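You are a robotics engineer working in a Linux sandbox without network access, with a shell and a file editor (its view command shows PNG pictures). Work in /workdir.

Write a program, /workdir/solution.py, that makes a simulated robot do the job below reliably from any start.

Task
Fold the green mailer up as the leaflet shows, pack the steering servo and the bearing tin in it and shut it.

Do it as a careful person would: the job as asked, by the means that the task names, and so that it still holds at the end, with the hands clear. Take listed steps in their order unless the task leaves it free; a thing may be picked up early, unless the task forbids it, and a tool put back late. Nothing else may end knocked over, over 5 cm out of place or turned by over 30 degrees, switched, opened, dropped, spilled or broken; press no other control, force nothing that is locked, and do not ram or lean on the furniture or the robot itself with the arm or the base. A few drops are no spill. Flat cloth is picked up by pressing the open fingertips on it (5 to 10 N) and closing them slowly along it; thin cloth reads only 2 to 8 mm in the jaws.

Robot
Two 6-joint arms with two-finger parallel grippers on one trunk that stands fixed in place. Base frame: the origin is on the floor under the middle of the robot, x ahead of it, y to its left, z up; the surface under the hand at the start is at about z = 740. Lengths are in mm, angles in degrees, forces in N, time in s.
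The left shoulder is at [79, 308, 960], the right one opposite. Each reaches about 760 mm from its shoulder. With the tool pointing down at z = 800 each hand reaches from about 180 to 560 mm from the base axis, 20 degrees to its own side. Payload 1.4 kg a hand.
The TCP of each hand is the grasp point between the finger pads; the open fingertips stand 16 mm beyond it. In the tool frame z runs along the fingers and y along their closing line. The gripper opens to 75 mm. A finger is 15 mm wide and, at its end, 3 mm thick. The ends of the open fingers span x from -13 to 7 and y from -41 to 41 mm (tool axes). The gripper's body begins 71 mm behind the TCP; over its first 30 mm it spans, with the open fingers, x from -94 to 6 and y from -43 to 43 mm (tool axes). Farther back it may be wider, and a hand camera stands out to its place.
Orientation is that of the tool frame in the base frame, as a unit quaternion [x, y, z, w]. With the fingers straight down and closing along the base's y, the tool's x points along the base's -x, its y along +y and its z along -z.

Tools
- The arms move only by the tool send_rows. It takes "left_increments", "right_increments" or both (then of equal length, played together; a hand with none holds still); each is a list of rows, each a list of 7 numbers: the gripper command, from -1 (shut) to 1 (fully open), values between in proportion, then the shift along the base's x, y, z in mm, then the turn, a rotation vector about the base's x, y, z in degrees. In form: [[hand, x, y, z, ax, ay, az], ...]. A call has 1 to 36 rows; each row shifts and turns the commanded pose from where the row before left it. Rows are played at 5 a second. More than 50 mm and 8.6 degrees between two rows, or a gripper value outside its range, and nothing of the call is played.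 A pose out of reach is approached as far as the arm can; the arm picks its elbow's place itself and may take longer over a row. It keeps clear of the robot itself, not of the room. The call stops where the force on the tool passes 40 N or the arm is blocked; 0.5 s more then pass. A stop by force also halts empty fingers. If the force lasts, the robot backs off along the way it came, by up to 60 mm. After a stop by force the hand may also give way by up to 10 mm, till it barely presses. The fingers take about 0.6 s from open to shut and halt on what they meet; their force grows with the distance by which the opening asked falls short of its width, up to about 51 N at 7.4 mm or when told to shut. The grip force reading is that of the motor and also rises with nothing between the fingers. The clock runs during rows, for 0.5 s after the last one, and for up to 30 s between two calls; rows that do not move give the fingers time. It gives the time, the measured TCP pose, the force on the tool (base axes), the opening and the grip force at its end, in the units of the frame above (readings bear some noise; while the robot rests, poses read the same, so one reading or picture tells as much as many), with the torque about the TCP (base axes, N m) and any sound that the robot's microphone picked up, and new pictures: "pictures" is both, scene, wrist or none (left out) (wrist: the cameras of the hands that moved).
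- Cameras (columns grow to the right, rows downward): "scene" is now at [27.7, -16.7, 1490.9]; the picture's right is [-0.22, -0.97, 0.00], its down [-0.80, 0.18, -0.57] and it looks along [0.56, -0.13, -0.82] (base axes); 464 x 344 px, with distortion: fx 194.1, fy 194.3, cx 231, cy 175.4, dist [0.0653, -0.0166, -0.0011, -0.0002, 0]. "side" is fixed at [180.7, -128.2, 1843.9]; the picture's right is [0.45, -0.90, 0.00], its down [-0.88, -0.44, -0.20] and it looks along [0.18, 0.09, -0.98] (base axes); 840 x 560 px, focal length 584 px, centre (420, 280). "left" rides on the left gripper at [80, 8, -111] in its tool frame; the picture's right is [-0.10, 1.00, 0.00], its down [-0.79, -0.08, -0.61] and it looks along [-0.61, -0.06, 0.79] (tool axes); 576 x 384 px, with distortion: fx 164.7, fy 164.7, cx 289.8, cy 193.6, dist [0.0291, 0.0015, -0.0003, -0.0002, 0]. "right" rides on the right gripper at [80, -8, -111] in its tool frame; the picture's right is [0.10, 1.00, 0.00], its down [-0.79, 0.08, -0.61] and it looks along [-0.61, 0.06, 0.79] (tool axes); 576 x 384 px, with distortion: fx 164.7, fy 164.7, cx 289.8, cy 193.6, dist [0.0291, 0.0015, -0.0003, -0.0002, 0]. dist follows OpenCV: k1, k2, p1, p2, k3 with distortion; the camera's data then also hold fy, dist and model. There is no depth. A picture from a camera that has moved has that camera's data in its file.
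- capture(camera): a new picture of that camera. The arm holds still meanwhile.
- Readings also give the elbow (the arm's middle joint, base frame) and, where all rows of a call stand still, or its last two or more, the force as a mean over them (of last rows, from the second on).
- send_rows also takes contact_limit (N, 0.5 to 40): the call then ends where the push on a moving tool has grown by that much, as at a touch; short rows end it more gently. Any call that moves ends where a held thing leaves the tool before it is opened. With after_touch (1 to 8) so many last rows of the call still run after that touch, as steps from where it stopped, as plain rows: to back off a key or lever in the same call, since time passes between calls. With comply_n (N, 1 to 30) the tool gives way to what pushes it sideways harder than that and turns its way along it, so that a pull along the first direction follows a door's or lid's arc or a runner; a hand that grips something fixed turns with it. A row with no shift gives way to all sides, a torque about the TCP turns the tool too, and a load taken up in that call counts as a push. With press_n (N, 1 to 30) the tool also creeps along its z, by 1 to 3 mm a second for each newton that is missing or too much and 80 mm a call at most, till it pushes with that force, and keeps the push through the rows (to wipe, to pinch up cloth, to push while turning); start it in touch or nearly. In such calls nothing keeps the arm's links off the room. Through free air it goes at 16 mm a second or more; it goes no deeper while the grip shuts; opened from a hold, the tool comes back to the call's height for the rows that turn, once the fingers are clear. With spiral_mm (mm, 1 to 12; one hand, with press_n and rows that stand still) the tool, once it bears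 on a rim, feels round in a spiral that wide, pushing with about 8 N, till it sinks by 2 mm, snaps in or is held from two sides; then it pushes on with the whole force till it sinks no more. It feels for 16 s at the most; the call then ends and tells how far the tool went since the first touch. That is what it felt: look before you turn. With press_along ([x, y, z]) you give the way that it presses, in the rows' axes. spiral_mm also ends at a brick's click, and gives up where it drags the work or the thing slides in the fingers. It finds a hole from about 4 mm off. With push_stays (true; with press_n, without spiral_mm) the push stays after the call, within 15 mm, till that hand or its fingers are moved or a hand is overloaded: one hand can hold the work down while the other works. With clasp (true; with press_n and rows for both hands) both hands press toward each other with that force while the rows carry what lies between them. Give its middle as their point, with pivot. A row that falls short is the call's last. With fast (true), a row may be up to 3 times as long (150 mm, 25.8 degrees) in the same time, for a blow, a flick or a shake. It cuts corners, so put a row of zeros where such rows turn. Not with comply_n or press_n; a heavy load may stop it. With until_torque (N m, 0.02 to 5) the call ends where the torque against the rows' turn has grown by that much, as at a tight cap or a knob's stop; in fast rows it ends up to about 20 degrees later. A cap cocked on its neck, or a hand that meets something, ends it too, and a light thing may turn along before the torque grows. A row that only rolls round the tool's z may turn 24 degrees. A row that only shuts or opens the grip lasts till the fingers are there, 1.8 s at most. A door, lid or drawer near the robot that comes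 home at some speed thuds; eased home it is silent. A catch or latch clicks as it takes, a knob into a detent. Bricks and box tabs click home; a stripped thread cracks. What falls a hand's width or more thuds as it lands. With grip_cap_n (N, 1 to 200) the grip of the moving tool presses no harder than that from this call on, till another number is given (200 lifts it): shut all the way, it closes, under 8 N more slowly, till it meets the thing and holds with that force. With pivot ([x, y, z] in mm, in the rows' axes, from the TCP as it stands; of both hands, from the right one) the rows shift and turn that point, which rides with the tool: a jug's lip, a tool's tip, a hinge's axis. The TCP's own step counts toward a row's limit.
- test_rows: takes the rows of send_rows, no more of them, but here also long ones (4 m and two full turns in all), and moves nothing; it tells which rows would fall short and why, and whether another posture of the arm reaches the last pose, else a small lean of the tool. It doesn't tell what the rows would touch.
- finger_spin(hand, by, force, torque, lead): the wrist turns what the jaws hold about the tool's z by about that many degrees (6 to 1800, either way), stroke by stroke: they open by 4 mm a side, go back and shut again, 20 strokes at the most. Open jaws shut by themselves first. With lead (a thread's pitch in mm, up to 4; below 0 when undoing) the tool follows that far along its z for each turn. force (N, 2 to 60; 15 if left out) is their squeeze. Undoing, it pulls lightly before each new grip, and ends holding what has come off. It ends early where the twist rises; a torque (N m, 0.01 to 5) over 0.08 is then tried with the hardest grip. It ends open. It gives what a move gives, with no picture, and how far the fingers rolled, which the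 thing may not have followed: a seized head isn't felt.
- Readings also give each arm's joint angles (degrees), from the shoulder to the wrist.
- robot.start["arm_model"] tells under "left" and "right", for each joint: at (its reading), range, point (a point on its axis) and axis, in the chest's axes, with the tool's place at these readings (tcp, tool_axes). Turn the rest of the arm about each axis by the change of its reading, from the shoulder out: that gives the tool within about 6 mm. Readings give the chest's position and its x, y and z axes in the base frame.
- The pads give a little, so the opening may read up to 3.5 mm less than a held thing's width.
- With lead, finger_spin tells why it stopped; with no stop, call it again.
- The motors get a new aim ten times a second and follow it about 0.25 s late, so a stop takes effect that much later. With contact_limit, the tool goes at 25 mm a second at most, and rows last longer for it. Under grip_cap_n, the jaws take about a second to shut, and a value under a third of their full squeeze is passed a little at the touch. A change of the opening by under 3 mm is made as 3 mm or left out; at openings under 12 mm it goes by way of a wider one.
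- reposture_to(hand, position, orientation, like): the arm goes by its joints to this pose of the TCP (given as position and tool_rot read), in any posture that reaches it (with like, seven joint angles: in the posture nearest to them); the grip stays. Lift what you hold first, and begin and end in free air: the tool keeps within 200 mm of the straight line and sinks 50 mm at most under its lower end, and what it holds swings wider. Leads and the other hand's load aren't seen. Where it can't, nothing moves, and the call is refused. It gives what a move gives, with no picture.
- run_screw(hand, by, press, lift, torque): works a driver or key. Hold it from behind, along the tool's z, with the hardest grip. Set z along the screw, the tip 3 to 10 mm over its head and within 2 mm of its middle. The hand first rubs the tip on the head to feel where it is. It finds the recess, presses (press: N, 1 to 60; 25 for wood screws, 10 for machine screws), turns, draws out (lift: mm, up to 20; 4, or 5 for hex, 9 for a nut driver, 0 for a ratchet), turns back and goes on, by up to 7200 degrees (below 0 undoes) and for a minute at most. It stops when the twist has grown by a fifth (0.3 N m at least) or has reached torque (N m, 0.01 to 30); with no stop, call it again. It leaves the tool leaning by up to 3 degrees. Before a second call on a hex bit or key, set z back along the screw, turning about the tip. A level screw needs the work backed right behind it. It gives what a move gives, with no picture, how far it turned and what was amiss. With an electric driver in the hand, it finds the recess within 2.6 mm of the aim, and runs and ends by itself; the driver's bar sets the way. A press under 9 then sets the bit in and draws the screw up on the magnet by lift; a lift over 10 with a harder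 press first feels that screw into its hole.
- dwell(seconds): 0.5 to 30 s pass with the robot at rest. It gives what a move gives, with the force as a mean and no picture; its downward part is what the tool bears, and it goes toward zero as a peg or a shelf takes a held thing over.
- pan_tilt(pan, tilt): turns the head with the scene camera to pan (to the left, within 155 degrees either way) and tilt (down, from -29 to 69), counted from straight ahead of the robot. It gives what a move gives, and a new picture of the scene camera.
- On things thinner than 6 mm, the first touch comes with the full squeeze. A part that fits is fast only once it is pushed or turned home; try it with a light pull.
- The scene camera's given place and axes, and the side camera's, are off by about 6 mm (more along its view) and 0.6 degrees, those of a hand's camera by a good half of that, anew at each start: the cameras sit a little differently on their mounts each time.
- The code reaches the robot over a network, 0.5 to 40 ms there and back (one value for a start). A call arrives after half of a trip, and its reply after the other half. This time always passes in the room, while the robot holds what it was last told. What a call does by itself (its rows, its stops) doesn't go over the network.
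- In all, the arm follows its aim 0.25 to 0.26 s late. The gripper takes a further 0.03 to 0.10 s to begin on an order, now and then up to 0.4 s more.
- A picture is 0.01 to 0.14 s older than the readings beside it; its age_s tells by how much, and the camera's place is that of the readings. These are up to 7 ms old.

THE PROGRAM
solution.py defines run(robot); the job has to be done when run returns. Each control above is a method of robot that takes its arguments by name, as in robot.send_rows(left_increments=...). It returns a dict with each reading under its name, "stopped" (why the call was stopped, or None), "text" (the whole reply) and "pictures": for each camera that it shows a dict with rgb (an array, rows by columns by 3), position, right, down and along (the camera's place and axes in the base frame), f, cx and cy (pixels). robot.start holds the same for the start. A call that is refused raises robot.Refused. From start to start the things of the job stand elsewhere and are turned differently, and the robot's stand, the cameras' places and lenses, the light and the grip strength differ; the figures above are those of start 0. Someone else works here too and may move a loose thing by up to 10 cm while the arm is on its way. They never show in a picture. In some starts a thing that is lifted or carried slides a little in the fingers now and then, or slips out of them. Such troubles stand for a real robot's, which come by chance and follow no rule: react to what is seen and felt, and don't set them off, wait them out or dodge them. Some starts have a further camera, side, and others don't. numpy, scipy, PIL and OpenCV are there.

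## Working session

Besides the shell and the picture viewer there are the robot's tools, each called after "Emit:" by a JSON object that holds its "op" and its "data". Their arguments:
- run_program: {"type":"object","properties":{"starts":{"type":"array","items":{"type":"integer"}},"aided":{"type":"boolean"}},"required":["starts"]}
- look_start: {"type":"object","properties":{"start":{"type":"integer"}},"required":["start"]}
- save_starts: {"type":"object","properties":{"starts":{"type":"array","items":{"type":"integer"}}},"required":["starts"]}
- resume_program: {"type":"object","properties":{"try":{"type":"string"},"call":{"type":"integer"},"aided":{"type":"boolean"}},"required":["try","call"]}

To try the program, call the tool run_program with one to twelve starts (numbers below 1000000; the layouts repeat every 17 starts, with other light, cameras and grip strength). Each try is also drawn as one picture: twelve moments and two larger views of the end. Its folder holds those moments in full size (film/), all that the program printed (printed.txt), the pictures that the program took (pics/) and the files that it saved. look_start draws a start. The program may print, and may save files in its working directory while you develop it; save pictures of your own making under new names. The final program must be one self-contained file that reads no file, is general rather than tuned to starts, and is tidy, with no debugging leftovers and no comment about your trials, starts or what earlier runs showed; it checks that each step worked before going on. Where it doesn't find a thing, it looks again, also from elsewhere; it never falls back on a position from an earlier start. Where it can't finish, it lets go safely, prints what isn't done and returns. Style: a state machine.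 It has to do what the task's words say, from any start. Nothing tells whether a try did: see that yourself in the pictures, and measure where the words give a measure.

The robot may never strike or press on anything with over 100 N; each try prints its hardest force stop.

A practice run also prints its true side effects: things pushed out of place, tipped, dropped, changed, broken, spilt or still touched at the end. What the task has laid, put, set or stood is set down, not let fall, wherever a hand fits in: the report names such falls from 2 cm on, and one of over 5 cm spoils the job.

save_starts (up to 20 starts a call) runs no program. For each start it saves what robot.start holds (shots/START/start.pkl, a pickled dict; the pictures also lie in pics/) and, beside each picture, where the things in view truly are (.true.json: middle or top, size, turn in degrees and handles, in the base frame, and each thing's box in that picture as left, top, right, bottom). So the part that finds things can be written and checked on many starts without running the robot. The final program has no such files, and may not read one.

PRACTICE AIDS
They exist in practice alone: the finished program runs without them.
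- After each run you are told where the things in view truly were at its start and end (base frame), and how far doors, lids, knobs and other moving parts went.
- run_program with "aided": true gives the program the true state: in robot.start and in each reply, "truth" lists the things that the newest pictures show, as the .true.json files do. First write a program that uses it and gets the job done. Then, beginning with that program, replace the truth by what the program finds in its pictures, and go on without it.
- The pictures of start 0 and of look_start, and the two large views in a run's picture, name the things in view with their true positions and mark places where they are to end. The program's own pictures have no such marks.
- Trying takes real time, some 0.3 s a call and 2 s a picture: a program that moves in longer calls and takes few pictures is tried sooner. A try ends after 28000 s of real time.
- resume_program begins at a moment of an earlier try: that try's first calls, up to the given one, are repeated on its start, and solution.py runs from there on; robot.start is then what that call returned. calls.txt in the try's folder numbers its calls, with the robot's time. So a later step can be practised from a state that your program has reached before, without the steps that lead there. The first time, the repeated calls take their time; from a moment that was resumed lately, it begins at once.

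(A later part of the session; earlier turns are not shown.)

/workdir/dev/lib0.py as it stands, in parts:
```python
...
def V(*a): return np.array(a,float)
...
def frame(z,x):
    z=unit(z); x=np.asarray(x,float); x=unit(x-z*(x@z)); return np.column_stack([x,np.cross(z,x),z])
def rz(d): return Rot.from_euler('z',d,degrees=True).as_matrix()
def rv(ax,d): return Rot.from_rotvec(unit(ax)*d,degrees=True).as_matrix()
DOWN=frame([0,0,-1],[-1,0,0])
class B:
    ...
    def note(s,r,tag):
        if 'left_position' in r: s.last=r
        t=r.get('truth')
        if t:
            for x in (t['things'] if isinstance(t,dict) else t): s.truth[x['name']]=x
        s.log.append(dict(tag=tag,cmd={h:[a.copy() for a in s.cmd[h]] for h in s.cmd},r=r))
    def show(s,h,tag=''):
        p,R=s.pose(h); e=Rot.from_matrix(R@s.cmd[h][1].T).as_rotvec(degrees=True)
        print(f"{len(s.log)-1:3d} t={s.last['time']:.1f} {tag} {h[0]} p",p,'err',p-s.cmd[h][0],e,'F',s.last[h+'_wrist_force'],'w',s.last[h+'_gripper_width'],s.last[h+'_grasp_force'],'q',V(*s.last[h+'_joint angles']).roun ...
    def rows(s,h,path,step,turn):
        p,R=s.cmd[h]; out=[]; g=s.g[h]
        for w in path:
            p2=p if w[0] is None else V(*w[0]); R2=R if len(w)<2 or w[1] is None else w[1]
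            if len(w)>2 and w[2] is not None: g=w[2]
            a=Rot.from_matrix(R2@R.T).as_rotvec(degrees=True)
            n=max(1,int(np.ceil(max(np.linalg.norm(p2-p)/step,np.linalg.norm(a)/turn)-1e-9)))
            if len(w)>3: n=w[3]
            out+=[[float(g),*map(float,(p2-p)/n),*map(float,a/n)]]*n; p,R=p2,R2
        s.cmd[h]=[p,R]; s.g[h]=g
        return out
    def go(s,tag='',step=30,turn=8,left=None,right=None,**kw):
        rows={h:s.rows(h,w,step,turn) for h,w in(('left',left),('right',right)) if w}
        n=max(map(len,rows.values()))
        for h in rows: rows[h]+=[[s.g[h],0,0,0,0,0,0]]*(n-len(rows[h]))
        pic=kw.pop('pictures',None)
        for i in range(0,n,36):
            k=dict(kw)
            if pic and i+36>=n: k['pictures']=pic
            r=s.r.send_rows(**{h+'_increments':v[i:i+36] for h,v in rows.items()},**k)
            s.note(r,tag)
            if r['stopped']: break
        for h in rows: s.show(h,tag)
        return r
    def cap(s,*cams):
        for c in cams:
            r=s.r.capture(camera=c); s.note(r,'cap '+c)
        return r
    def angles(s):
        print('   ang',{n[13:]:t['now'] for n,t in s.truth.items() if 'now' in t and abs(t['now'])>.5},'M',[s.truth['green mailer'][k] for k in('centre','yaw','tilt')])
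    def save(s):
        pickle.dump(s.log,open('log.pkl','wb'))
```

```bash
cd /workdir; ls runs/002_start12 runs/002_start12/*/ | head -70; head -45 runs/002_start12/printed.txt; cat runs/002_start12/calls.txt | cut -c1-200; python3 - <<'E'
import pickle
L=pickle.load(open('/workdir/runs/002_start12/log.pkl','rb'))
for i in (10,17): print(L[i]['r']['text'][:900])
E
```

```text
runs/002_start12:
calls.txt
film
film.png
log.pkl
pics
printed.txt
solution.py

runs/002_start12/film/:
00_0s.png
01_0s.png
02_6s.png
03_6s.png
04_6s.png
05_12s.png
06_12s.png
07_17s.png
08_17s.png
09_17s.png
10_17s.png
11_17s.png

runs/002_start12/pics/:
000_left.json
000_left.png
000_right.json
000_right.png
000_scene.json
000_scene.png
000_side.json
000_side.png
013_left.json
013_left.png
014_side.json
014_side.png
015_right.json
015_right.png
017_left.json
017_left.png
018_right.json
018_right.png
020_left.json
020_left.png
021_right.json
021_right.png
024_left.json
024_left.png
025_right.json
025_right.png
026_side.json
026_side.png
<class 'list'>
  1 t=2.6 up l p [328.9 250.5 950. ] err [-1.1  0.5  0. ] [-0.3  0.8 -0.6] F [0.4, 0.8, -0.1] w 75.0 0.1 q [9, 11, 0, 100, 70, 90, 8] 
  1 t=2.6 up r p [ 324.8 -254.6  947.5] err [-5.2 -4.6 -2.5] [0.3 1.  1.5] F [-2.6, 0.2, -0.2] w 75.0 0.0 q [8, 10, 0, 101, 70, 90, 7] 
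time: 2.6
left_position: [328.9, 250.5, 950.0]
left_tool_rot: [0.005, 1.0, -0.003, -0.007]
left_wrist_force: [0.4, 0.8, -0.1]
left_wrist_torque: [0.02, 0.09, -0.04]
left_gripper_width: 75.0
left_grasp_force: 0.1
left_joint angles: [8.9, 10.8, 0.0, 99.7, 70.3, 89.6, 8.3]
left_elbow: [129.0, 288.9, 1219.1]
right_position: [324.8, -254.6, 947.5]
right_tool_rot: [-0.013, 1.0, 0.003, -0.009]
right_wrist_force: [-2.6, 0.2, -0.2]
right_wrist_torque: [-0.02, 0.02, 0.07]
right_gripper_width: 75.0
right_grasp_force: 0.0
right_joint angles: [8.3, 10.1, 0.0, 101.2, 69.7, 89.5, 6.9]
right_elbow: [125.1, -290.1, 1220.2]
left joints allow a turn about the tool's z of: [130.0, -110.0]
right joints allow a turn about the tool's z of: [110.0, -130.0]
chest position: [0.1, 0.0, 960.0]
chest axes: [[1.0, 0.0, 0.0], [0.0, 1.0, 0.0], [0.0, 0.0, 1.0]]
head pan, tilt: [-10.7, 60.9]
dict_keys(['stopped', 'text', 'time', 'left_position', 'left_tool_rot', 'left_wrist_force', 'left_wrist_torque', 'left_gripper_width', 'left_grasp_force', 'left_joint angles', 'left_elbow', 'right_position', 'right_tool_rot', 'right_wrist_force', 'right_wrist_torque', 'right_gripper_width', 'right_grasp_force', 'right_joint angles', 'right_elbow', "left joints allow a turn about the tool's z of", "right joints allow a turn about the tool's z of", 'chest position', 'chest axes', 'head pan, tilt', 'truth', 'pictures'])
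  2 t=3.7 still l p [328.9 250.1 950. ] err [-1.1  0.1  0. ] [-0.3  0.8 -0.2] F [0.6, 0.3, -0.2] w 75.0 0.0 q [9, 11, 0, 100, 70, 90, 9] 
  2 t=3.7 still r p [ 324.9 -252.7  947.6] err [-5.1 -2.7 -2.4] [0.3 1.  0.3] F [-2.3, -0.7, -1.8] w 75.0 0.1 q [8, 10, 0, 101, 70, 90, 8] 
  3 t=4.8 still l p [329.  250.1 950. ] err [-1.   0.1  0. ] [-0.3  0.8 -0.2] F [0.3, -0.4, 0.8] w 75.0 0.0 q [9, 11, 0, 100, 70, 90, 9] 
  3 t=4.8 still r p [ 325.  -252.6  947.7] err [-5.  -2.6 -2.3] [0.3 0.9 0.3] F [-3.1, -0.9, -1.2] w 75.0 0.0 q [8, 10, 0, 101, 70, 90, 8] 
  4 t=5.6 dx l p [329.1 250.3 950.1] err [-3.9  0.3  0.1] [-0.2  0.8 -0.2] F [-2.3, 0.4, -1.2] w 75.0 0.0 q [9, 11, 0, 100, 70, 90, 9] 
  4 t=5.6 dx r p [ 326.4 -252.4  949.3] err [-3.6 -2.4 -3.7] [0.3 0.6 0.2] F [-2.5, -1.1, -0.9] w 75.0 0.1 q [8, 10, 0, 101, 70, 90, 8] 
  5 t=6.3 dx l p [330.8 250.3 950.2] err [-5.2  0.3  0.2] [-0.3  0.8 -0.2] F [-4.3, 0.8, -1.2] w 75.0 0.1 q [9, 11, 0, 99, 70, 90, 9] 
  5 t=6.3 dx r p [ 328.4 -251.9  951.6] err [-1.6 -1.9 -4.4] [0.5 0.2 0.1] F [-1.9, -1.9, -1.5] w 75.0 0.1 q [8, 10, 0, 100, 70, 90, 8] 
  6 t=7.1 dx l p [332.9 250.2 950.2] err [-6.1  0.2  0.2] [-0.3  0.7 -0.1] F [-4.3, 0.5, -1.7] w 75.0 0.1 q [9, 12, 0, 99, 70, 90, 9] 
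  6 t=7.1 dx r p [ 328.8 -251.8  954.6] err [-1.2 -1.8 -4.4] [0.5 0.2 0.1] F [-2.2, -1.0, -1.5] w 75.0 0.0 q [8, 10, 0, 99, 71, 90, 8] 
  7 t=7.8 -dx l p [333.1 249.6 950.3] err [-2.9 -0.4  0.3] [-0.3  0.7 -0.2] F [-2.0, -0.1, -1.3] w 75.0 0.1 q [9, 12, 0, 99, 70, 90, 9] 
  7 t=7.8 -dx r p [ 328.6 -251.8  954.7] err [-1.4 -1.8 -1.3] [0.5 0.3 0.1] F [-0.7, -0.6, -1.7] w 75.0 0.0 q [8, 10, 0, 99, 71, 90, 8] 
  8 t=8.6 -dx l p [332.9 249.4 950.2] err [-0.1 -0.6  0.2] [-0.3  0.6 -0.2] F [1.8, -0.1, 1.1] w 75.0 0.2 q [9, 12, 0, 99, 70, 90, 9] 
  8 t=8.6 -dx r p [ 329.1 -251.7  954.5] err [-0.9 -1.7  1.5] [0.5 0.2 0.1] F [0.0, -1.4, 0.3] w 75.0 0.0 q [9, 10, 0, 99, 71, 90, 8] 
  9 t=9.3 -dx l p [332.  249.7 949.2] err [ 2.  -0.3 -0.8] [-0.2  0.9 -0.2] F [4.0, -0.4, 0.7] w 75.0 0.0 q [9, 12, 0, 99, 70, 90, 9] 
  9 t=9.3 -dx r p [ 330.7 -251.4  954.4] err [ 0.7 -1.4  4.4] [ 0.5 -0.2  0.1] F [1.8, -1.2, 0.8] w 75.0 0.1 q [9, 10, 0, 99, 70, 90, 8] 
 10 t=12.0 look l p [365.9 110.4 894.1] err [-14.1  30.4  14.1] [-0.1  0.7 15.9] F [-3.6, 3.7, -0.8] w 75.0 0.2 q [36, 29, 0, 87, 64, 90, -38] 
 10 t=12.0 look r p [375.8 -62.4 834.4] err [-4.2 -2.4  4.4] [0.6 0.5 0.3] F [-3.8, -2.7, -0.2] w 75.0 0.1 q [33, 41, 0, 82, 57, 89, 33] 
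taken
1 2.6 s send_rows
2 3.7 s send_rows
3 4.8 s send_rows
4 5.6 s send_rows
5 6.3 s send_rows
6 7.1 s send_rows
7 7.8 s send_rows
8 8.6 s send_rows
9 9.3 s send_rows
10 12.0 s send_rows
11 12.1 s capture
12 12.1 s capture
13 12.2 s capture
14 13.9 s send_rows
15 13.9 s capture
16 14.0 s capture
17 15.2 s send_rows
18 15.3 s capture
19 15.3 s capture
20 17.1 s send_rows
21 17.1 s capture
22 17.1 s capture
23 17.2 s capture
time: 12.0
left_position: [365.9, 110.4, 894.1]
left_tool_rot: [0.602, 0.798, -0.005, -0.004]
left_wrist_force: [-3.6, 3.7, -0.8]
left_wrist_torque: [-0.03, 0.07, 0.04]
left_gripper_width: 75.0
left_grasp_force: 0.2
left_joint angles: [35.9, 29.4, 0.0, 87.1, 64.1, 89.5, -38.2]
left_elbow: [181.0, 212.1, 1189.9]
left hand out of reach, approached as far as the arm can: row 11 (row 11: the arm would meet the other arm; short by 15.0 mm and 7.0 degrees)
right_position: [375.8, -62.4, 834.4]
right_tool_rot: [-0.003, 1.0, 0.005, -0.004]
right_wrist_force: [-3.8, -2.7, -0.2]
right_wrist_torque: [0.01, 0.04, 0.04]
right_gripper_width: 75.0
right_grasp_force: 0.1
right_joint angles: [33.2, 41.3, 0.0, 82.0, 56.9, 89.3, 32.9]
right_elbow: [222.1, -194.0, 1158.1]
left joints allow a turn about the tool's z of: [0.0, -160.0]
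right joints allow a turn about the tool's z of: [80.0, 0.0]
chest position
time: 15.2
left_position: [367.3, 110.3, 894.3]
left_tool_rot: [0.608, 0.794, -0.004, -0.004]
left_wrist_force: [-4.4, 2.8, -0.6]
left_wrist_torque: [-0.04, 0.02, 0.06]
left_gripper_width: 0.0
left_grasp_force: 40.8
left_joint angles: [35.9, 29.5, 0.0, 86.9, 64.1, 89.5, -39.1]
left_elbow: [181.9, 211.8, 1190.1]
right_position: [378.4, -60.8, 835.2]
right_tool_rot: [-0.001, 1.0, 0.005, 0.0]
right_wrist_force: [-2.8, -2.8, -0.4]
right_wrist_torque: [0.0, 0.08, 0.07]
right_gripper_width: 75.0
right_grasp_force: 0.0
right_joint angles: [33.3, 41.4, 0.0, 81.5, 56.8, 89.5, 33.1]
right_elbow: [222.9, -193.1, 1158.1]
right hand out of reach, approached as far as the arm can: row 1 (row 1: the arm would meet the other arm; short by 2.0 mm and 7.0 degrees)
right joints allow a turn about the tool's z of: [80.0, 0.0]
chest position: [0.1, 0.0, 960.0]
chest axes: [[1.0, 0.0, 0.0], [0.0, 1.0, 0.0], [
```

View /workdir/runs/002_start12/film.png

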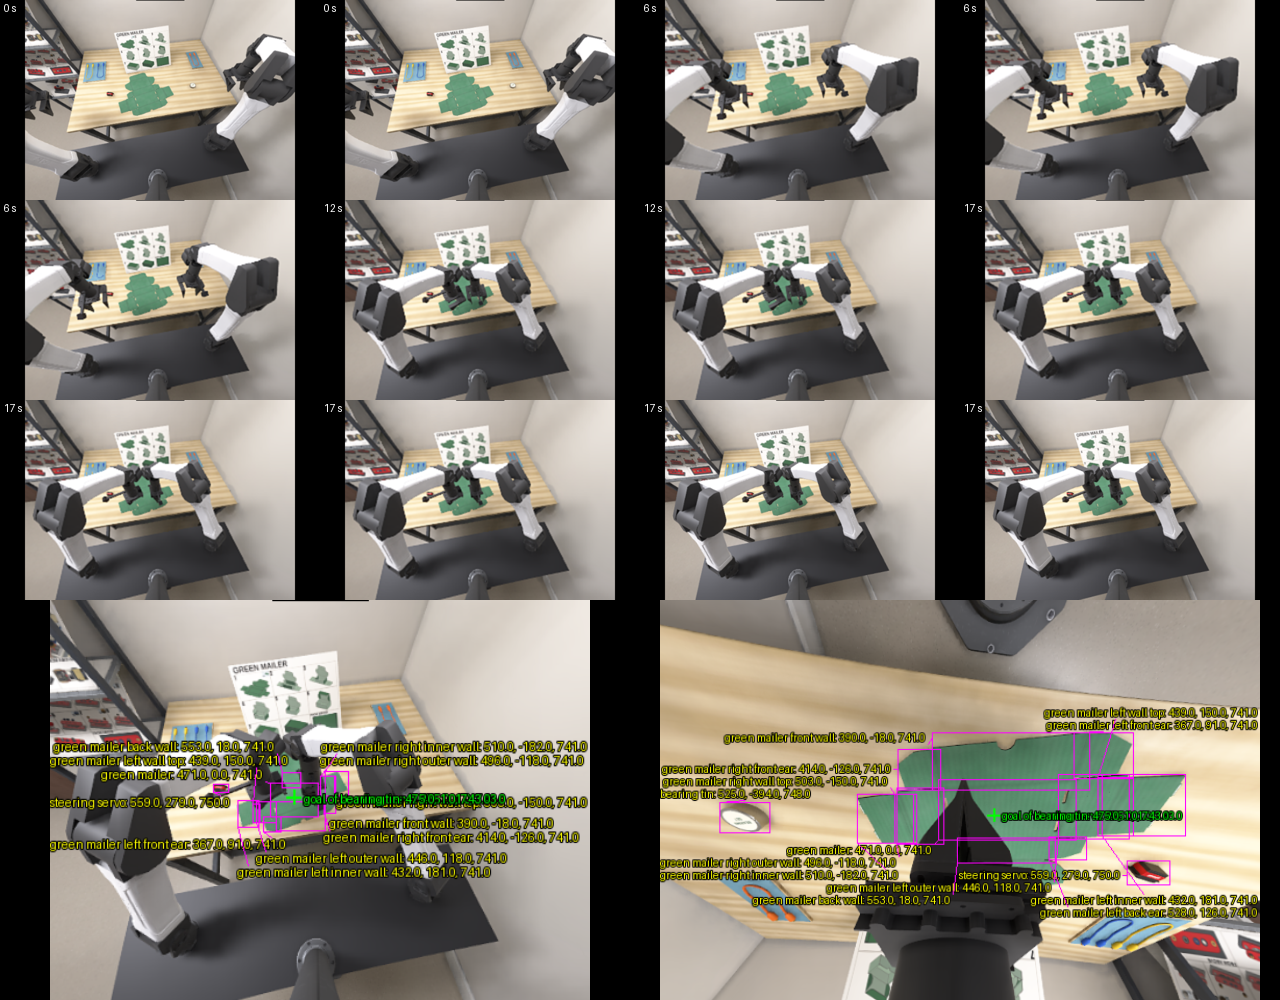

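```bash
cd /workdir; python3 - <<'E'
import cv2,numpy as np
d='runs/002_start12/pics/'
ims=[cv2.imread(d+n+'.png') for n in ['013_left','015_right','017_left','018_right']]
ims=[cv2.resize((255*(i/255.)**0.6).astype('uint8'),None,fx=1.6,fy=1.6,interpolation=cv2.INTER_CUBIC) for i in ims]
cv2.imwrite('tmp/a.png',np.vstack([np.hstack(ims[:2]),np.hstack(ims[2:])]))
E
```

```text
(no output)
```

View /workdir/tmp/a.png

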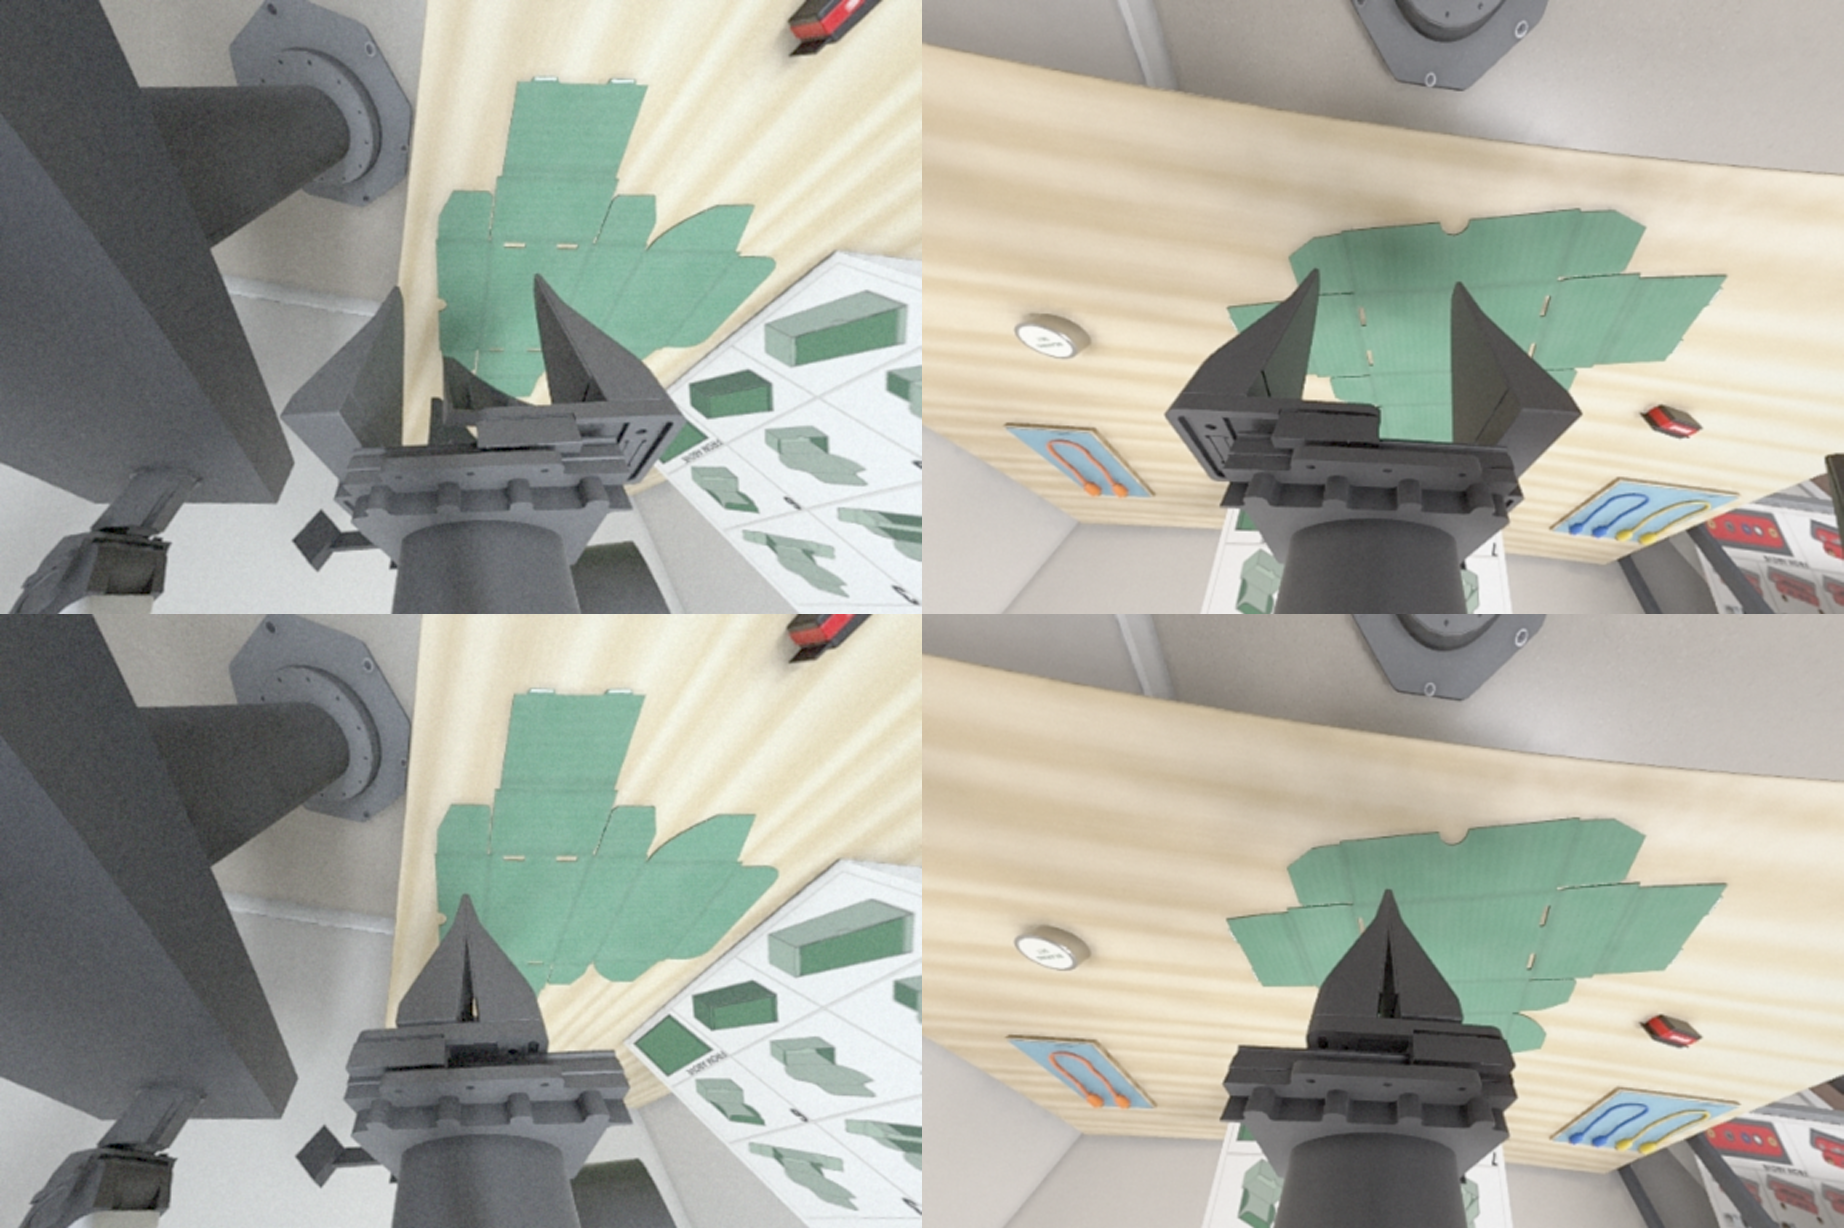

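```bash
cd /workdir
cat > dev/kin.py <<'E'
import numpy as np,pickle
from scipy.spatial.transform import Rotation as Rot
AM=pickle.load(open('/workdir/shots/0/start.pkl','rb'))['arm_model']
IDX=[0,1,3,4,5,6]
def rod(a,t):
    K=np.array([[0,-a[2],a[1]],[a[2],0,-a[0]],[-a[1],a[0],0]]); return np.eye(3)+np.sin(t)*K+(1-np.cos(t))*K@K
class Arm:
    def __init__(s,h,am=AM):
        m=am[h]; s.at=np.array(m['at'])[IDX]; s.rng=np.array(m['range'])[IDX]
        s.pt=np.array(m['point'])[IDX]+[0,0,960]; s.ax=np.array(m['axis'])[IDX]; s.ax/=np.linalg.norm(s.ax,axis=1)[:,None]
        s.tcp=np.array(m['tcp'])+[0,0,960]; s.R=Rot.from_matrix(np.array(m['tool_axes']).T).as_matrix()
    def fk(s,q,full=False):
        R=np.eye(3); t=np.zeros(3); P=[];A=[]
        for i in range(6):
            P.append(R@s.pt[i]+t); A.append(R@s.ax[i])
            Ri=rod(s.ax[i],np.radians(q[i]-s.at[i])); t=R@(s.pt[i]-Ri@s.pt[i])+t; R=R@Ri
        return (R@s.tcp+t,R@s.R,np.array(P),np.array(A)) if full else (R@s.tcp+t,R@s.R)
    def ik(s,p,R,q=None):
        q=np.array([20,35,85,55,90,0.] if q is None else q,float)
        for it in range(100):
            p0,R0,P,A=s.fk(q,True)
            e=np.r_[p-p0,200*Rot.from_matrix(R@R0.T).as_rotvec()]
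            if np.abs(e).max()<.02: break
            J=np.vstack([np.cross(A,p0-P).T,200*A.T])
            d=np.degrees(np.linalg.solve(J.T@J+25*np.eye(6),J.T@e)); q=q+d*min(1,15/np.abs(d).max())
        return q,np.abs(e).max(),np.minimum(q-s.rng[:,0],s.rng[:,1]-q).min()
ARM={h:Arm(h) for h in('left','right')}
E
cat > dev/e2.py <<'E'
TIP=V(-3,0,16)
def run(robot):
    b=B(robot)
    try:
        m=b.truth['green mailer']; Rm=rz(m['yaw']); c=V(*m['centre'][:2],740)
        W=lambda *p: c+Rm@V(*p)
        def T(p,R,g=None,tip=TIP): return (W(*p)-Rm@R@tip,Rm@R,g)
        def tool(zdir,xdir): return frame(zdir,xdir)
        RL=tool([.6,0.1,-.8],[0,-1,0]); RR=tool([-.5,0,-.86],[0,-1,0])
        b.go('up',left=[T((-40,0,120),RL,-1)],right=[T((240,0,120),RR,-1)],pictures='wrist')
        b.go('dn',left=[T((-40,0,30),RL)],right=[T((240,0,30),RR)],pictures='wrist')
        b.go('press',step=8,left=[T((-40,0,-18),RL)],right=[T((240,0,-6),RR)],pictures='wrist')
        b.go('slide',step=5,right=[T((205,0,-6),RR)],pictures='both'); b.angles()
        b.go('lift',step=4,right=[T((203,0,15),RR)],pictures='both'); b.angles()
        b.go('lift',step=4,right=[T((195,0,35),RR)],pictures='both'); b.angles()
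        b.go('lift',step=5,right=[T((170,0,55),RR)],pictures='both'); b.angles()
        b.go('lift',step=5,right=[T((130,0,55),RR)],pictures='both'); b.angles()
        b.go('lift',step=5,right=[T((100,0,50),RR)],pictures='both'); b.angles()
        b.go('back',step=10,right=[T((240,0,50),RR)],pictures='both'); b.angles()
        b.note(robot.dwell(seconds=10),'dwell'); b.cap('right'); b.angles()
    finally: b.save()
E
cat dev/lib0.py dev/e2.py > solution.py
```

```text
(no output)
```

Emit:
{"op": "run_program", "data": {"starts": [12], "aided": true}}

```text
start 12: the program ran to its end; ended at 32 s after 12 calls; force stops 0; side effects: none; picture: runs/003_start12/film.png
truly, at the start (base frame, mm): green mailer middle [471.0, 0.0, 741.0], turned -78.0 degrees; steering servo middle [559.0, 279.0, 750.0], turned -104.0 degrees; green mailer inside top [475.0, 1.0, 743.0], turned -78.0 degrees; bearing tin middle [525.0, -394.0, 748.0], turned -75.0 degrees; green mailer left inner wall middle [432.0, 181.0, 741.0], turned to 0.0 degrees (shut 90.0, open 0.0); green mailer left wall top middle [439.0, 150.0, 741.0], turned to 0.0 degrees (shut 90.0, open 0.0); green mailer right inner wall middle [510.0, -182.0, 741.0], turned to 0.0 degrees (shut 90.0, open 0.0)
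truly, at the end (base frame, mm): green mailer middle [471.0, 0.0, 741.0], turned -78.0 degrees; steering servo middle [559.0, 279.0, 750.0], turned -104.0 degrees; green mailer inside top [475.0, 1.0, 743.0], turned -78.0 degrees; bearing tin middle [525.0, -394.0, 748.0], turned -75.0 degrees; green mailer left inner wall middle [432.0, 181.0, 741.0], turned to 0.0 degrees (shut 90.0, open 0.0); green mailer left wall top middle [439.0, 150.0, 741.0], turned to 0.0 degrees (shut 90.0, open 0.0); green mailer left outer wall middle [446.0, 118.0, 741.0], turned to -0.0 degrees (shut 90.0, open 0.0); green mailer left front ear middle [367.0, 91.0, 741.0], turned to -0.0 degrees (shut 90.0, open 0.0); green mailer right inner wall middle [510.0, -182.0, 741.0], turned to 0.0 degrees (shut 90.0, open 0.0); green mailer left back ear middle [528.0, 126.0, 741.0], turned to 0.0 degrees (shut 90.0, open 0.0); green mailer right wall top middle [503.0, -150.0, 741.0], turned to 0.0 degrees (shut 90.0, open 0.0); green mailer right outer wall middle [496.0, -118.0, 741.0], turned to -0.0 degrees (shut 90.0, open 0.0); green mailer right front ear middle [414.0, -126.0, 741.0], turned to -0.0 degrees (shut 90.0, open 0.0); green mailer left lid wing middle [612.0, 134.0, 741.0], turned to 0.0 degrees (shut 90.0, open 0.0); green mailer front wall middle [390.0, -18.0, 741.0], turned to 0.0 degrees (shut 90.0, open 0.0); green mailer right back ear middle [575.0, -91.0, 741.0], turned to 0.0 degrees (shut 90.0, open 0.0)
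truly, parts that move: green mailer left inner wall turns from 90 (shut) to 0 (open) degrees: 0 at the start, 0 to 0 on the way, 0 at the end; green mailer left wall top turns from 90 (shut) to 0 (open) degrees: 0 at the start, 0 to 0 on the way, 0 at the end; green mailer right inner wall turns from 90 (shut) to 0 (open) degrees: 0 at the start, 0 to 0 on the way, 0 at the end; green mailer left outer wall turns from 90 (shut) to 0 (open) degrees: -0 at the start, -0 to -0 on the way, -0 at the end; green mailer right wall top turns from 90 (shut) to 0 (open) degrees: 0 at the start, 0 to 0 on the way, 0 at the end; green mailer left front ear turns from 90 (shut) to 0 (open) degrees: -0 at the start, -0 to -0 on the way, -0 at the end; green mailer left back ear turns from 90 (shut) to 0 (open) degrees: 0 at the start, 0 to 0 on the way, 0 at the end; green mailer right outer wall turns from 90 (shut) to 0 (open) degrees: -0 at the start, -0 to -0 on the way, -0 at the end
  1 t=3.1 up l p [423.6 187.4 903.1] err [-32.7 140.1  30.6] [12.   1.9 -4.5] F [1.1, 0.9, 1.7] w 0.0 40.1 q [6, 24, 0, 97, 47, 68, 17] 
  1 t=3.1 up r p [ 508.8 -283.7  880.3] err [-10.8 -40.5   6.5] [-5.1 -5.5 -1.3] F [-9.4, 1.8, -1.1] w 0.0 39.4 q [-5, 60, 0, 40, 83, 66, -18] 
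  2 t=4.2 dn l p [419.8 186.9 814.6] err [-36.5 139.6  32.1] [11.8  3.4 -4. ] F [0.5, 0.1, 1.1] w 0.0 40.4 q [6, 32, 0, 106, 31, 67, 18] 
  2 t=4.2 dn r p [ 493.1 -281.1  805.3] err [-26.5 -37.9  21.5] [-4.5 -0.6 -1.2] F [0.4, -0.8, 1.6] w 0.0 39.4 q [-5, 63, 0, 52, 72, 65, -18] 
  3 t=6.0 press l p [425.6 186.1 765.7] err [-30.7 138.8  31.2] [11.6  1.8 -3.8] F [0.8, 0.4, 2.5] w 0.0 39.9 q [6, 39, 0, 109, 20, 67, 18] 
  3 t=6.0 press r p [ 499.  -281.4  767.9] err [-20.6 -38.2  20.1] [-4.4 -2.  -1.4] F [0.7, -0.1, 1.9] w 0.0 39.5 q [-5, 66, 0, 55, 65, 65, -17] 
  4 t=8.0 slide r p [ 488.6 -257.7  755.3] err [-23.8 -48.7   7.5] [-5.  -0.7 -1.9] F [7.0, -3.5, -0.3] w 0.0 39.2 q [-2, 65, 0, 61, 61, 66, -14] 
   ang {} M [[471.0, 0.0, 741.0], -78.0, 0]
  5 t=9.7 lift r p [ 486.5 -246.8  763.7] err [-25.4 -39.7  -5.1] [-4.4 -0.3 -1.5] F [5.7, -1.3, -1.7] w 0.0 39.4 q [-1, 64, 0, 61, 61, 65, -13] 
   ang {} M [[471.0, 0.0, 741.0], -78.0, 0]
  6 t=11.5 lift r p [ 485.3 -239.1  784.2] err [-25.  -39.9  -4.6] [-4.5 -0.4 -1.5] F [7.2, -0.5, -2.0] w 0.0 39.7 q [0, 61, 0, 61, 63, 65, -12] 
   ang {} M [[471.0, 0.0, 741.0], -78.0, 0]
  7 t=13.5 lift r p [ 481.7 -214.4  804.2] err [-23.4 -39.6  -4.6] [-4.5 -0.4 -1.4] F [6.6, -0.2, -1.3] w 0.0 38.9 q [3, 58, 0, 62, 64, 65, -9] 
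   ang {} M [[471.0, 0.0, 741.0], -78.0, 0]
  8 t=15.6 lift r p [ 469.4 -175.8  806.1] err [-27.4 -40.2  -2.7] [-4.7  0.8 -1.3] F [7.0, 0.3, -1.2] w 0.0 40.1 q [8, 56, 0, 66, 61, 64, -3] 
   ang {} M [[471.0, 0.0, 741.0], -78.0, 0]
  9 t=17.6 lift r p [ 462.4 -145.4  801.1] err [-28.1 -39.1  -2.7] [-4.8  0.8 -1.3] F [6.9, -0.2, 0.0] w 0.0 39.7 q [11, 55, 0, 68, 58, 64, 1] 
   ang {} M [[471.0, 0.0, 741.0], -78.0, 0]
 10 t=20.9 back r p [ 498.2 -273.6  817.6] err [-21.4 -30.4  13.8] [-3.9 -1.8 -2. ] F [-7.7, 2.0, 0.1] w 0.0 39.7 q [-4, 62, 0, 52, 72, 65, -16] 
   ang {} M [[471.0, 0.0, 741.0], -78.0, 0]
   ang {} M [[471.0, 0.0, 741.0], -78.0, 0]
```

```bash
cd /workdir; python3 - <<'E'
import pickle
L=pickle.load(open('/workdir/runs/003_start12/log.pkl','rb'))
for i in range(1,11): print(i,[l for l in L[i]['r']['text'].split('\n') if 'reach' in l or 'row' in l], L[i]['cmd']['left'][0],L[i]['cmd']['right'][0])
import sys; sys.path.insert(0,'dev')
from kin import *
for h in ARM: print(ARM[h].ik(*L[1]['cmd'][h]))
E
```

```text
1 ['right hand out of reach, approached as far as the arm can: row 12 (row 12: joint 4 at its end (1 is at the shoulder); short by 16.0 mm and 1.0 degrees)'] [456.25757514  47.34267898 872.49766711] [ 519.6363737  -243.24535116  873.83211499]
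2 [] [456.25757514  47.34267898 782.49766711] [ 519.6363737  -243.24535116  783.83211499]
3 [] [456.25757514  47.34267898 734.49766711] [ 519.6363737  -243.24535116  747.83211499]
4 [] [456.25757514  47.34267898 734.49766711] [ 512.35946452 -209.01018513  747.83211499]
5 [] [456.25757514  47.34267898 734.49766711] [ 511.94364114 -207.05388993  768.83211499]
6 [] [456.25757514  47.34267898 734.49766711] [ 510.28034761 -199.22870913  788.83211499]
7 [] [456.25757514  47.34267898 734.49766711] [ 505.08255534 -174.77501911  808.83211499]
8 [] [456.25757514  47.34267898 734.49766711] [ 496.76608771 -135.64911508  808.83211499]
9 [] [456.25757514  47.34267898 734.49766711] [ 490.52873699 -106.30468706  803.83211499]
10 [] [456.25757514  47.34267898 734.49766711] [ 519.6363737  -243.24535116  803.83211499]
(array([20.14198952, 33.45467688, 95.11332664, 24.64637765, 63.0934447 ,
       40.57091327]), np.float64(3.6400608939373884e-05), np.float64(61.09344469810768))
(array([ -1.78761404,  68.73736777,  27.3219126 ,  90.54856008,
        60.69795834, -15.2489747 ]), np.float64(8.334116507846375), np.float64(-2.5485600771388164))
```

```bash
cd /workdir
cat > dev/cam.py <<'E'
import numpy as np,cv2
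def proj(p,P):
    d=P-p['position']; X=np.stack([d@p['right'],d@p['down'],d@p['along']],-1)
    x,y=X[...,0]/X[...,2],X[...,1]/X[...,2]
    if 'dist' in p:
        k1,k2,p1,p2,k3=p['dist']; r2=x*x+y*y; f=1+k1*r2+k2*r2*r2
        x,y=x*f+2*p1*x*y+p2*(r2+2*x*x),y*f+p1*(r2+2*y*y)+2*p2*x*y
    return x*p['f']+p['cx'],y*p.get('fy',p['f'])+p['cy']
def rays(p,uv):
    K=np.array([[p['f'],0,p['cx']],[0,p.get('fy',p['f']),p['cy']],[0,0,1.]])
    n=cv2.undistortPointsIter(np.array(uv,float).reshape(-1,1,2),K,np.array(p.get('dist',np.zeros(5)),float),None,None,(3,50,1e-6)).reshape(-1,2)
    return n[:,:1]*p['right']+n[:,1:]*p['down']+p['along']
E
python3 - <<'E'
import sys; sys.path.insert(0,'dev')
from cam import *
import pickle
out=[]
for i in range(17):
    s=pickle.load(open(f'shots/{i}/start.pkl','rb'))
    ys,xs=np.meshgrid(np.arange(750,-750,-4),np.arange(1000,0,-4))
    P=np.stack([xs,ys,0*xs+740.],-1)
    p=s['pictures']['side']; u,v=proj(p,P)
    im=cv2.remap(p['rgb'][...,::-1].copy(),u.astype('f'),v.astype('f'),cv2.INTER_LINEAR)
    for x in range(100,1000,100): cv2.line(im,(0,(1000-x)//4),(12,(1000-x)//4),(0,0,255)); cv2.line(im,(180,(1000-x)//4),(195,(1000-x)//4),(0,0,255))
    cv2.putText(im,str(i),(15,20),0,0.7,(0,255,255),2)
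    out.append(im)
out+= [0*out[0]]*3
cv2.imwrite('tmp/a.png',np.vstack([np.hstack(out[i*5:i*5+5]) for i in range(4)]))
from kin import *
exec(open('dev/lib0.py').read())
A=ARM['right']
print('max tilt back toward own base / J4 at down; radial distance, tip z=745,800')
for z in (760,820):
  for r in (200,250,300,350,400,450,500,550):
    o=[]
    for roll in (0,90):
      t=-60; best=None
      for t in range(-20,60,2):
        R=rv([0,1,0],t)@rz(roll)@DOWN
        q,e,m=A.ik(V(60+r,-300,z),R,[0,35,85,55,90,-roll])
        if e<.1 and m>0: best=t
      o.append(best)
    print(z,r,o)
E
```

```text
max tilt back toward own base / J4 at down; radial distance, tip z=745,800
760 200 [58, 58]
760 250 [50, 54]
760 300 [40, 44]
760 350 [30, 36]
760 400 [20, 26]
760 450 [10, 18]
760 500 [-4, 6]
760 550 [-14, -6]
820 200 [56, 56]
820 250 [46, 46]
820 300 [36, 38]
820 350 [26, 30]
820 400 [16, 22]
820 450 [6, 14]
820 500 [-6, 4]
820 550 [-16, -6]
```

View /workdir/tmp/a.png

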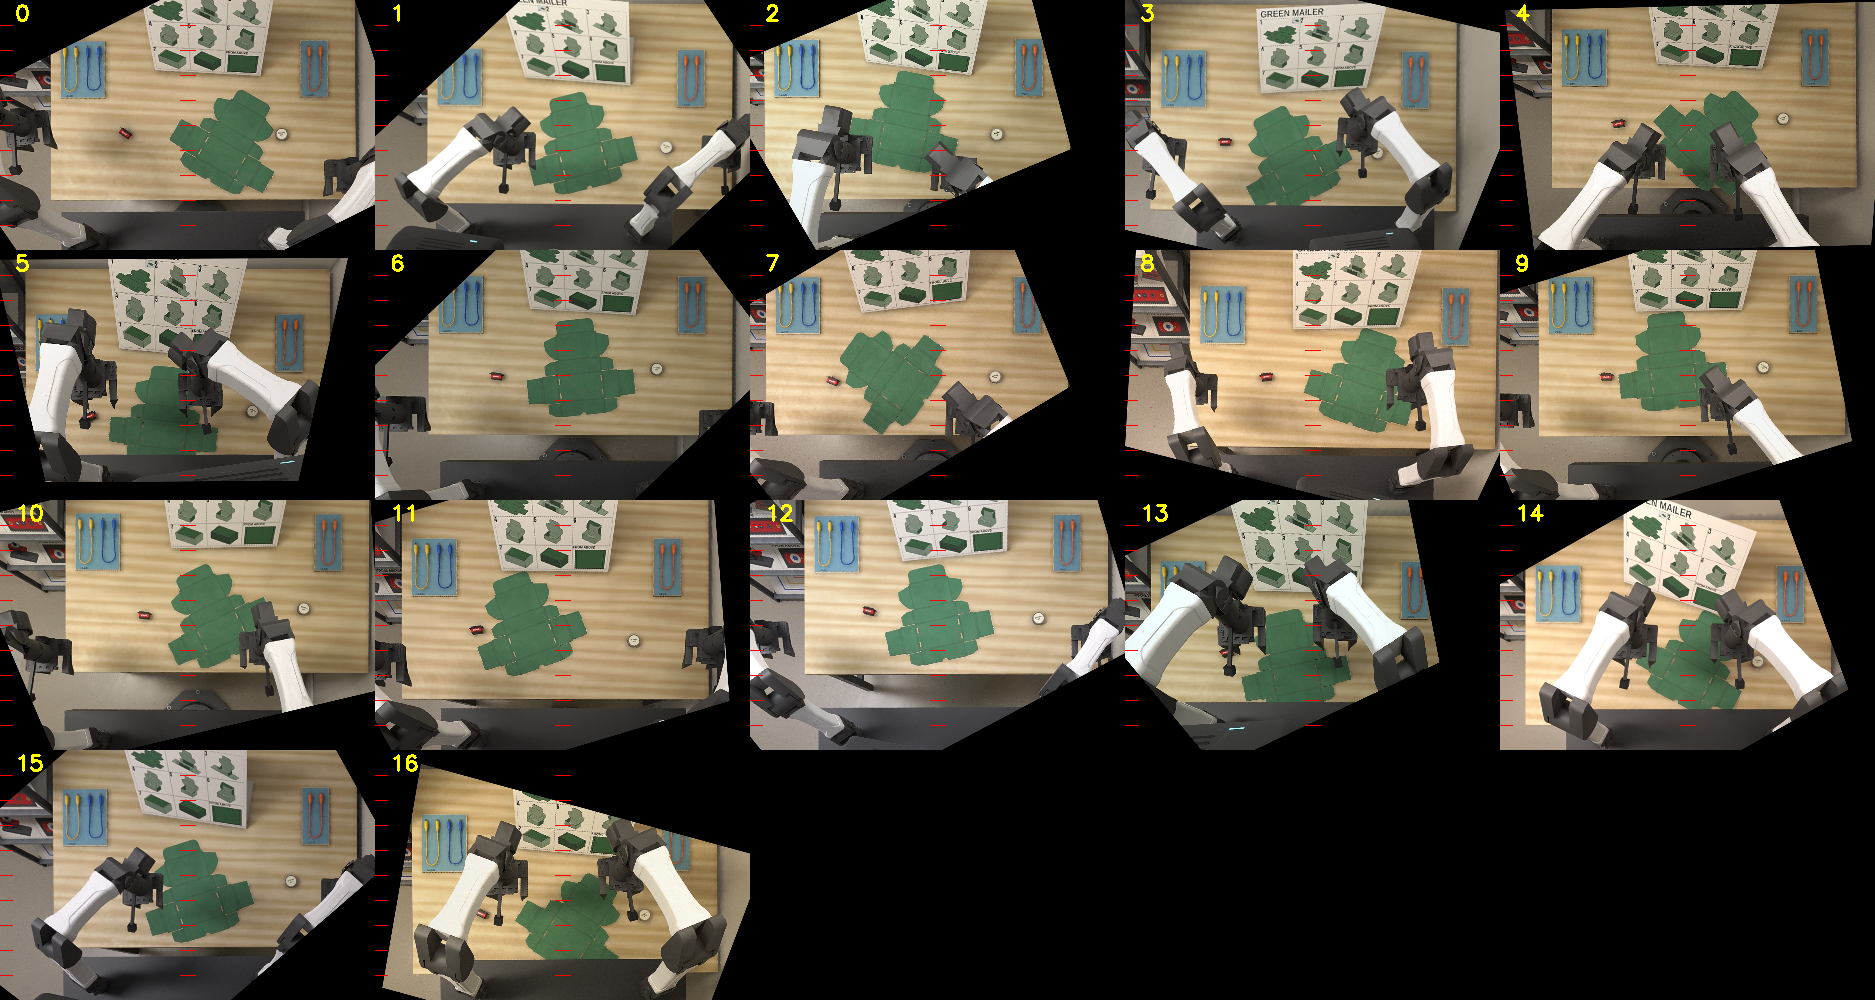

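```bash
cd /workdir
python3 - <<'E'
import pickle
AM=pickle.load(open('/workdir/shots/0/start.pkl','rb'))['arm_model']
k=open('/workdir/dev/kin.py').read().replace("pickle.load(open('/workdir/shots/0/start.pkl','rb'))['arm_model']",repr(AM))
open('/workdir/dev/kin.py','w').write(k)
s=open('/workdir/dev/lib0.py').read()
s=s.replace("            if len(w)>3: n=w[3]\n","""            if len(w)>3: n=w[3]
            q,e,m=ARM[h].ik(p2,R2,V(*s.last[h+'_joint angles'])[IDX])
            if e>.5 or m<1: print('!!! IK',h,p2,q,e,m)
""").replace("            if r['stopped']: break","""            bad=[l for l in r['text'].split('\\n') if 'out of reach' in l]
            if bad: print('!!!',bad)
            if r['stopped'] or bad: break""")
s=s.replace("""print(f"{len(s.log)-1:3d} t={s.last['time']:.1f} {tag} {h[0]} p",p,'err',p-s.cmd[h][0],e,'F',s.last[h+'_wrist_force'],'w',s.last[h+'_gripper_width'],s.last[h+'_grasp_force'],'q',V(*s.last[h+'_joint angles']).round().astype(int).tolist(),s.last['stopped'] or '')""",
"""f=lambda v:'('+','.join('%.0f'%x for x in v)+')'
        if hasattr(s,'M'): Rm,c=s.M; print(f"{len(s.log)-1} {tag} {h[0]} tip",f(Rm.T@(p+R@V(-3,0,16)-c)),'e',f(Rm.T@(p-s.cmd[h][0])),'F',f(Rm.T@s.last[h+'_wrist_force']),'w%.0f'%s.last[h+'_gripper_width'],s.last['stopped'] or '')
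        else: print(f"{len(s.log)-1} {tag} {h[0]}",f(p),'e',f(p-s.cmd[h][0]),f(e),'F',f(s.last[h+'_wrist_force']),'w%.0f'%s.last[h+'_gripper_width'],s.last['stopped'] or '')""")
open('/workdir/dev/lib0.py','w').write(s)
E
cat > dev/e2.py <<'E'
TIP=V(-3,0,16)
def run(robot):
    b=B(robot)
    try:
        RL=frame([0.1,-1,-.5],[0,0,1])
        b.go('look',left=[([330,200,930],DOWN),([330,200,930],frame([0,-1,-1],[-1,0,0])),([300,90,870],RL)],right=[([330,-300,950],DOWN)])
        b.go('look',right=[([330,-60,850],rz(-70)@DOWN)]);b.cap('left')
        for a in(-35,0,35,70):
            b.go('look',right=[([330,-60,850],rz(a)@DOWN)]);b.cap('left')
        b.go('away',right=[([330,-250,900],DOWN)])
        b.go('away',left=[([330,200,930],frame([0,-1,-1],[-1,0,0]))])
        m=b.truth['green mailer']; Rm=rz(m['yaw']); c=V(*m['centre'][:2],740); b.M=Rm,c
        W=lambda *p: c+Rm@V(*p)
        def T(p,R,g=None,tip=TIP): return (W(*p)-Rm@R@tip,Rm@R,g)
        def tool(zdir,xdir): return frame(zdir,xdir)
        RL=tool([.6,0.1,-.8],[0,-1,0]); RR=tool([-.5,0.2,-.86],[0,-1,0])
        b.go('up',left=[T((-40,0,120),RL,-1)],right=[T((240,0,120),RR,-1)],pictures='wrist')
        b.go('dn',left=[T((-40,0,30),RL)],right=[T((240,0,30),RR)],pictures='wrist')
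        b.go('press',step=8,left=[T((-40,0,-18),RL)],right=[T((240,0,-8),RR)],pictures='wrist')
        b.go('slide',step=5,right=[T((200,0,-8),RR)],pictures='both'); b.angles()
        b.go('lift',step=4,right=[T((198,0,15),RR)],pictures='both'); b.angles()
        b.go('lift',step=4,right=[T((190,0,35),RR)],pictures='both'); b.angles()
        b.go('lift',step=5,right=[T((170,0,55),RR)],pictures='both'); b.angles()
        b.go('lift',step=5,right=[T((130,0,55),RR)],pictures='both'); b.angles()
        b.go('lift',step=5,right=[T((100,0,50),RR)],pictures='both'); b.angles()
        b.go('back',step=10,right=[T((240,0,50),RR)],pictures='both'); b.angles()
        b.note(robot.dwell(seconds=10),'dwell'); b.cap('right'); b.angles()
    finally: b.save()
E
cat dev/kin.py dev/lib0.py dev/e2.py > solution.py
```

```text
(no output)
```

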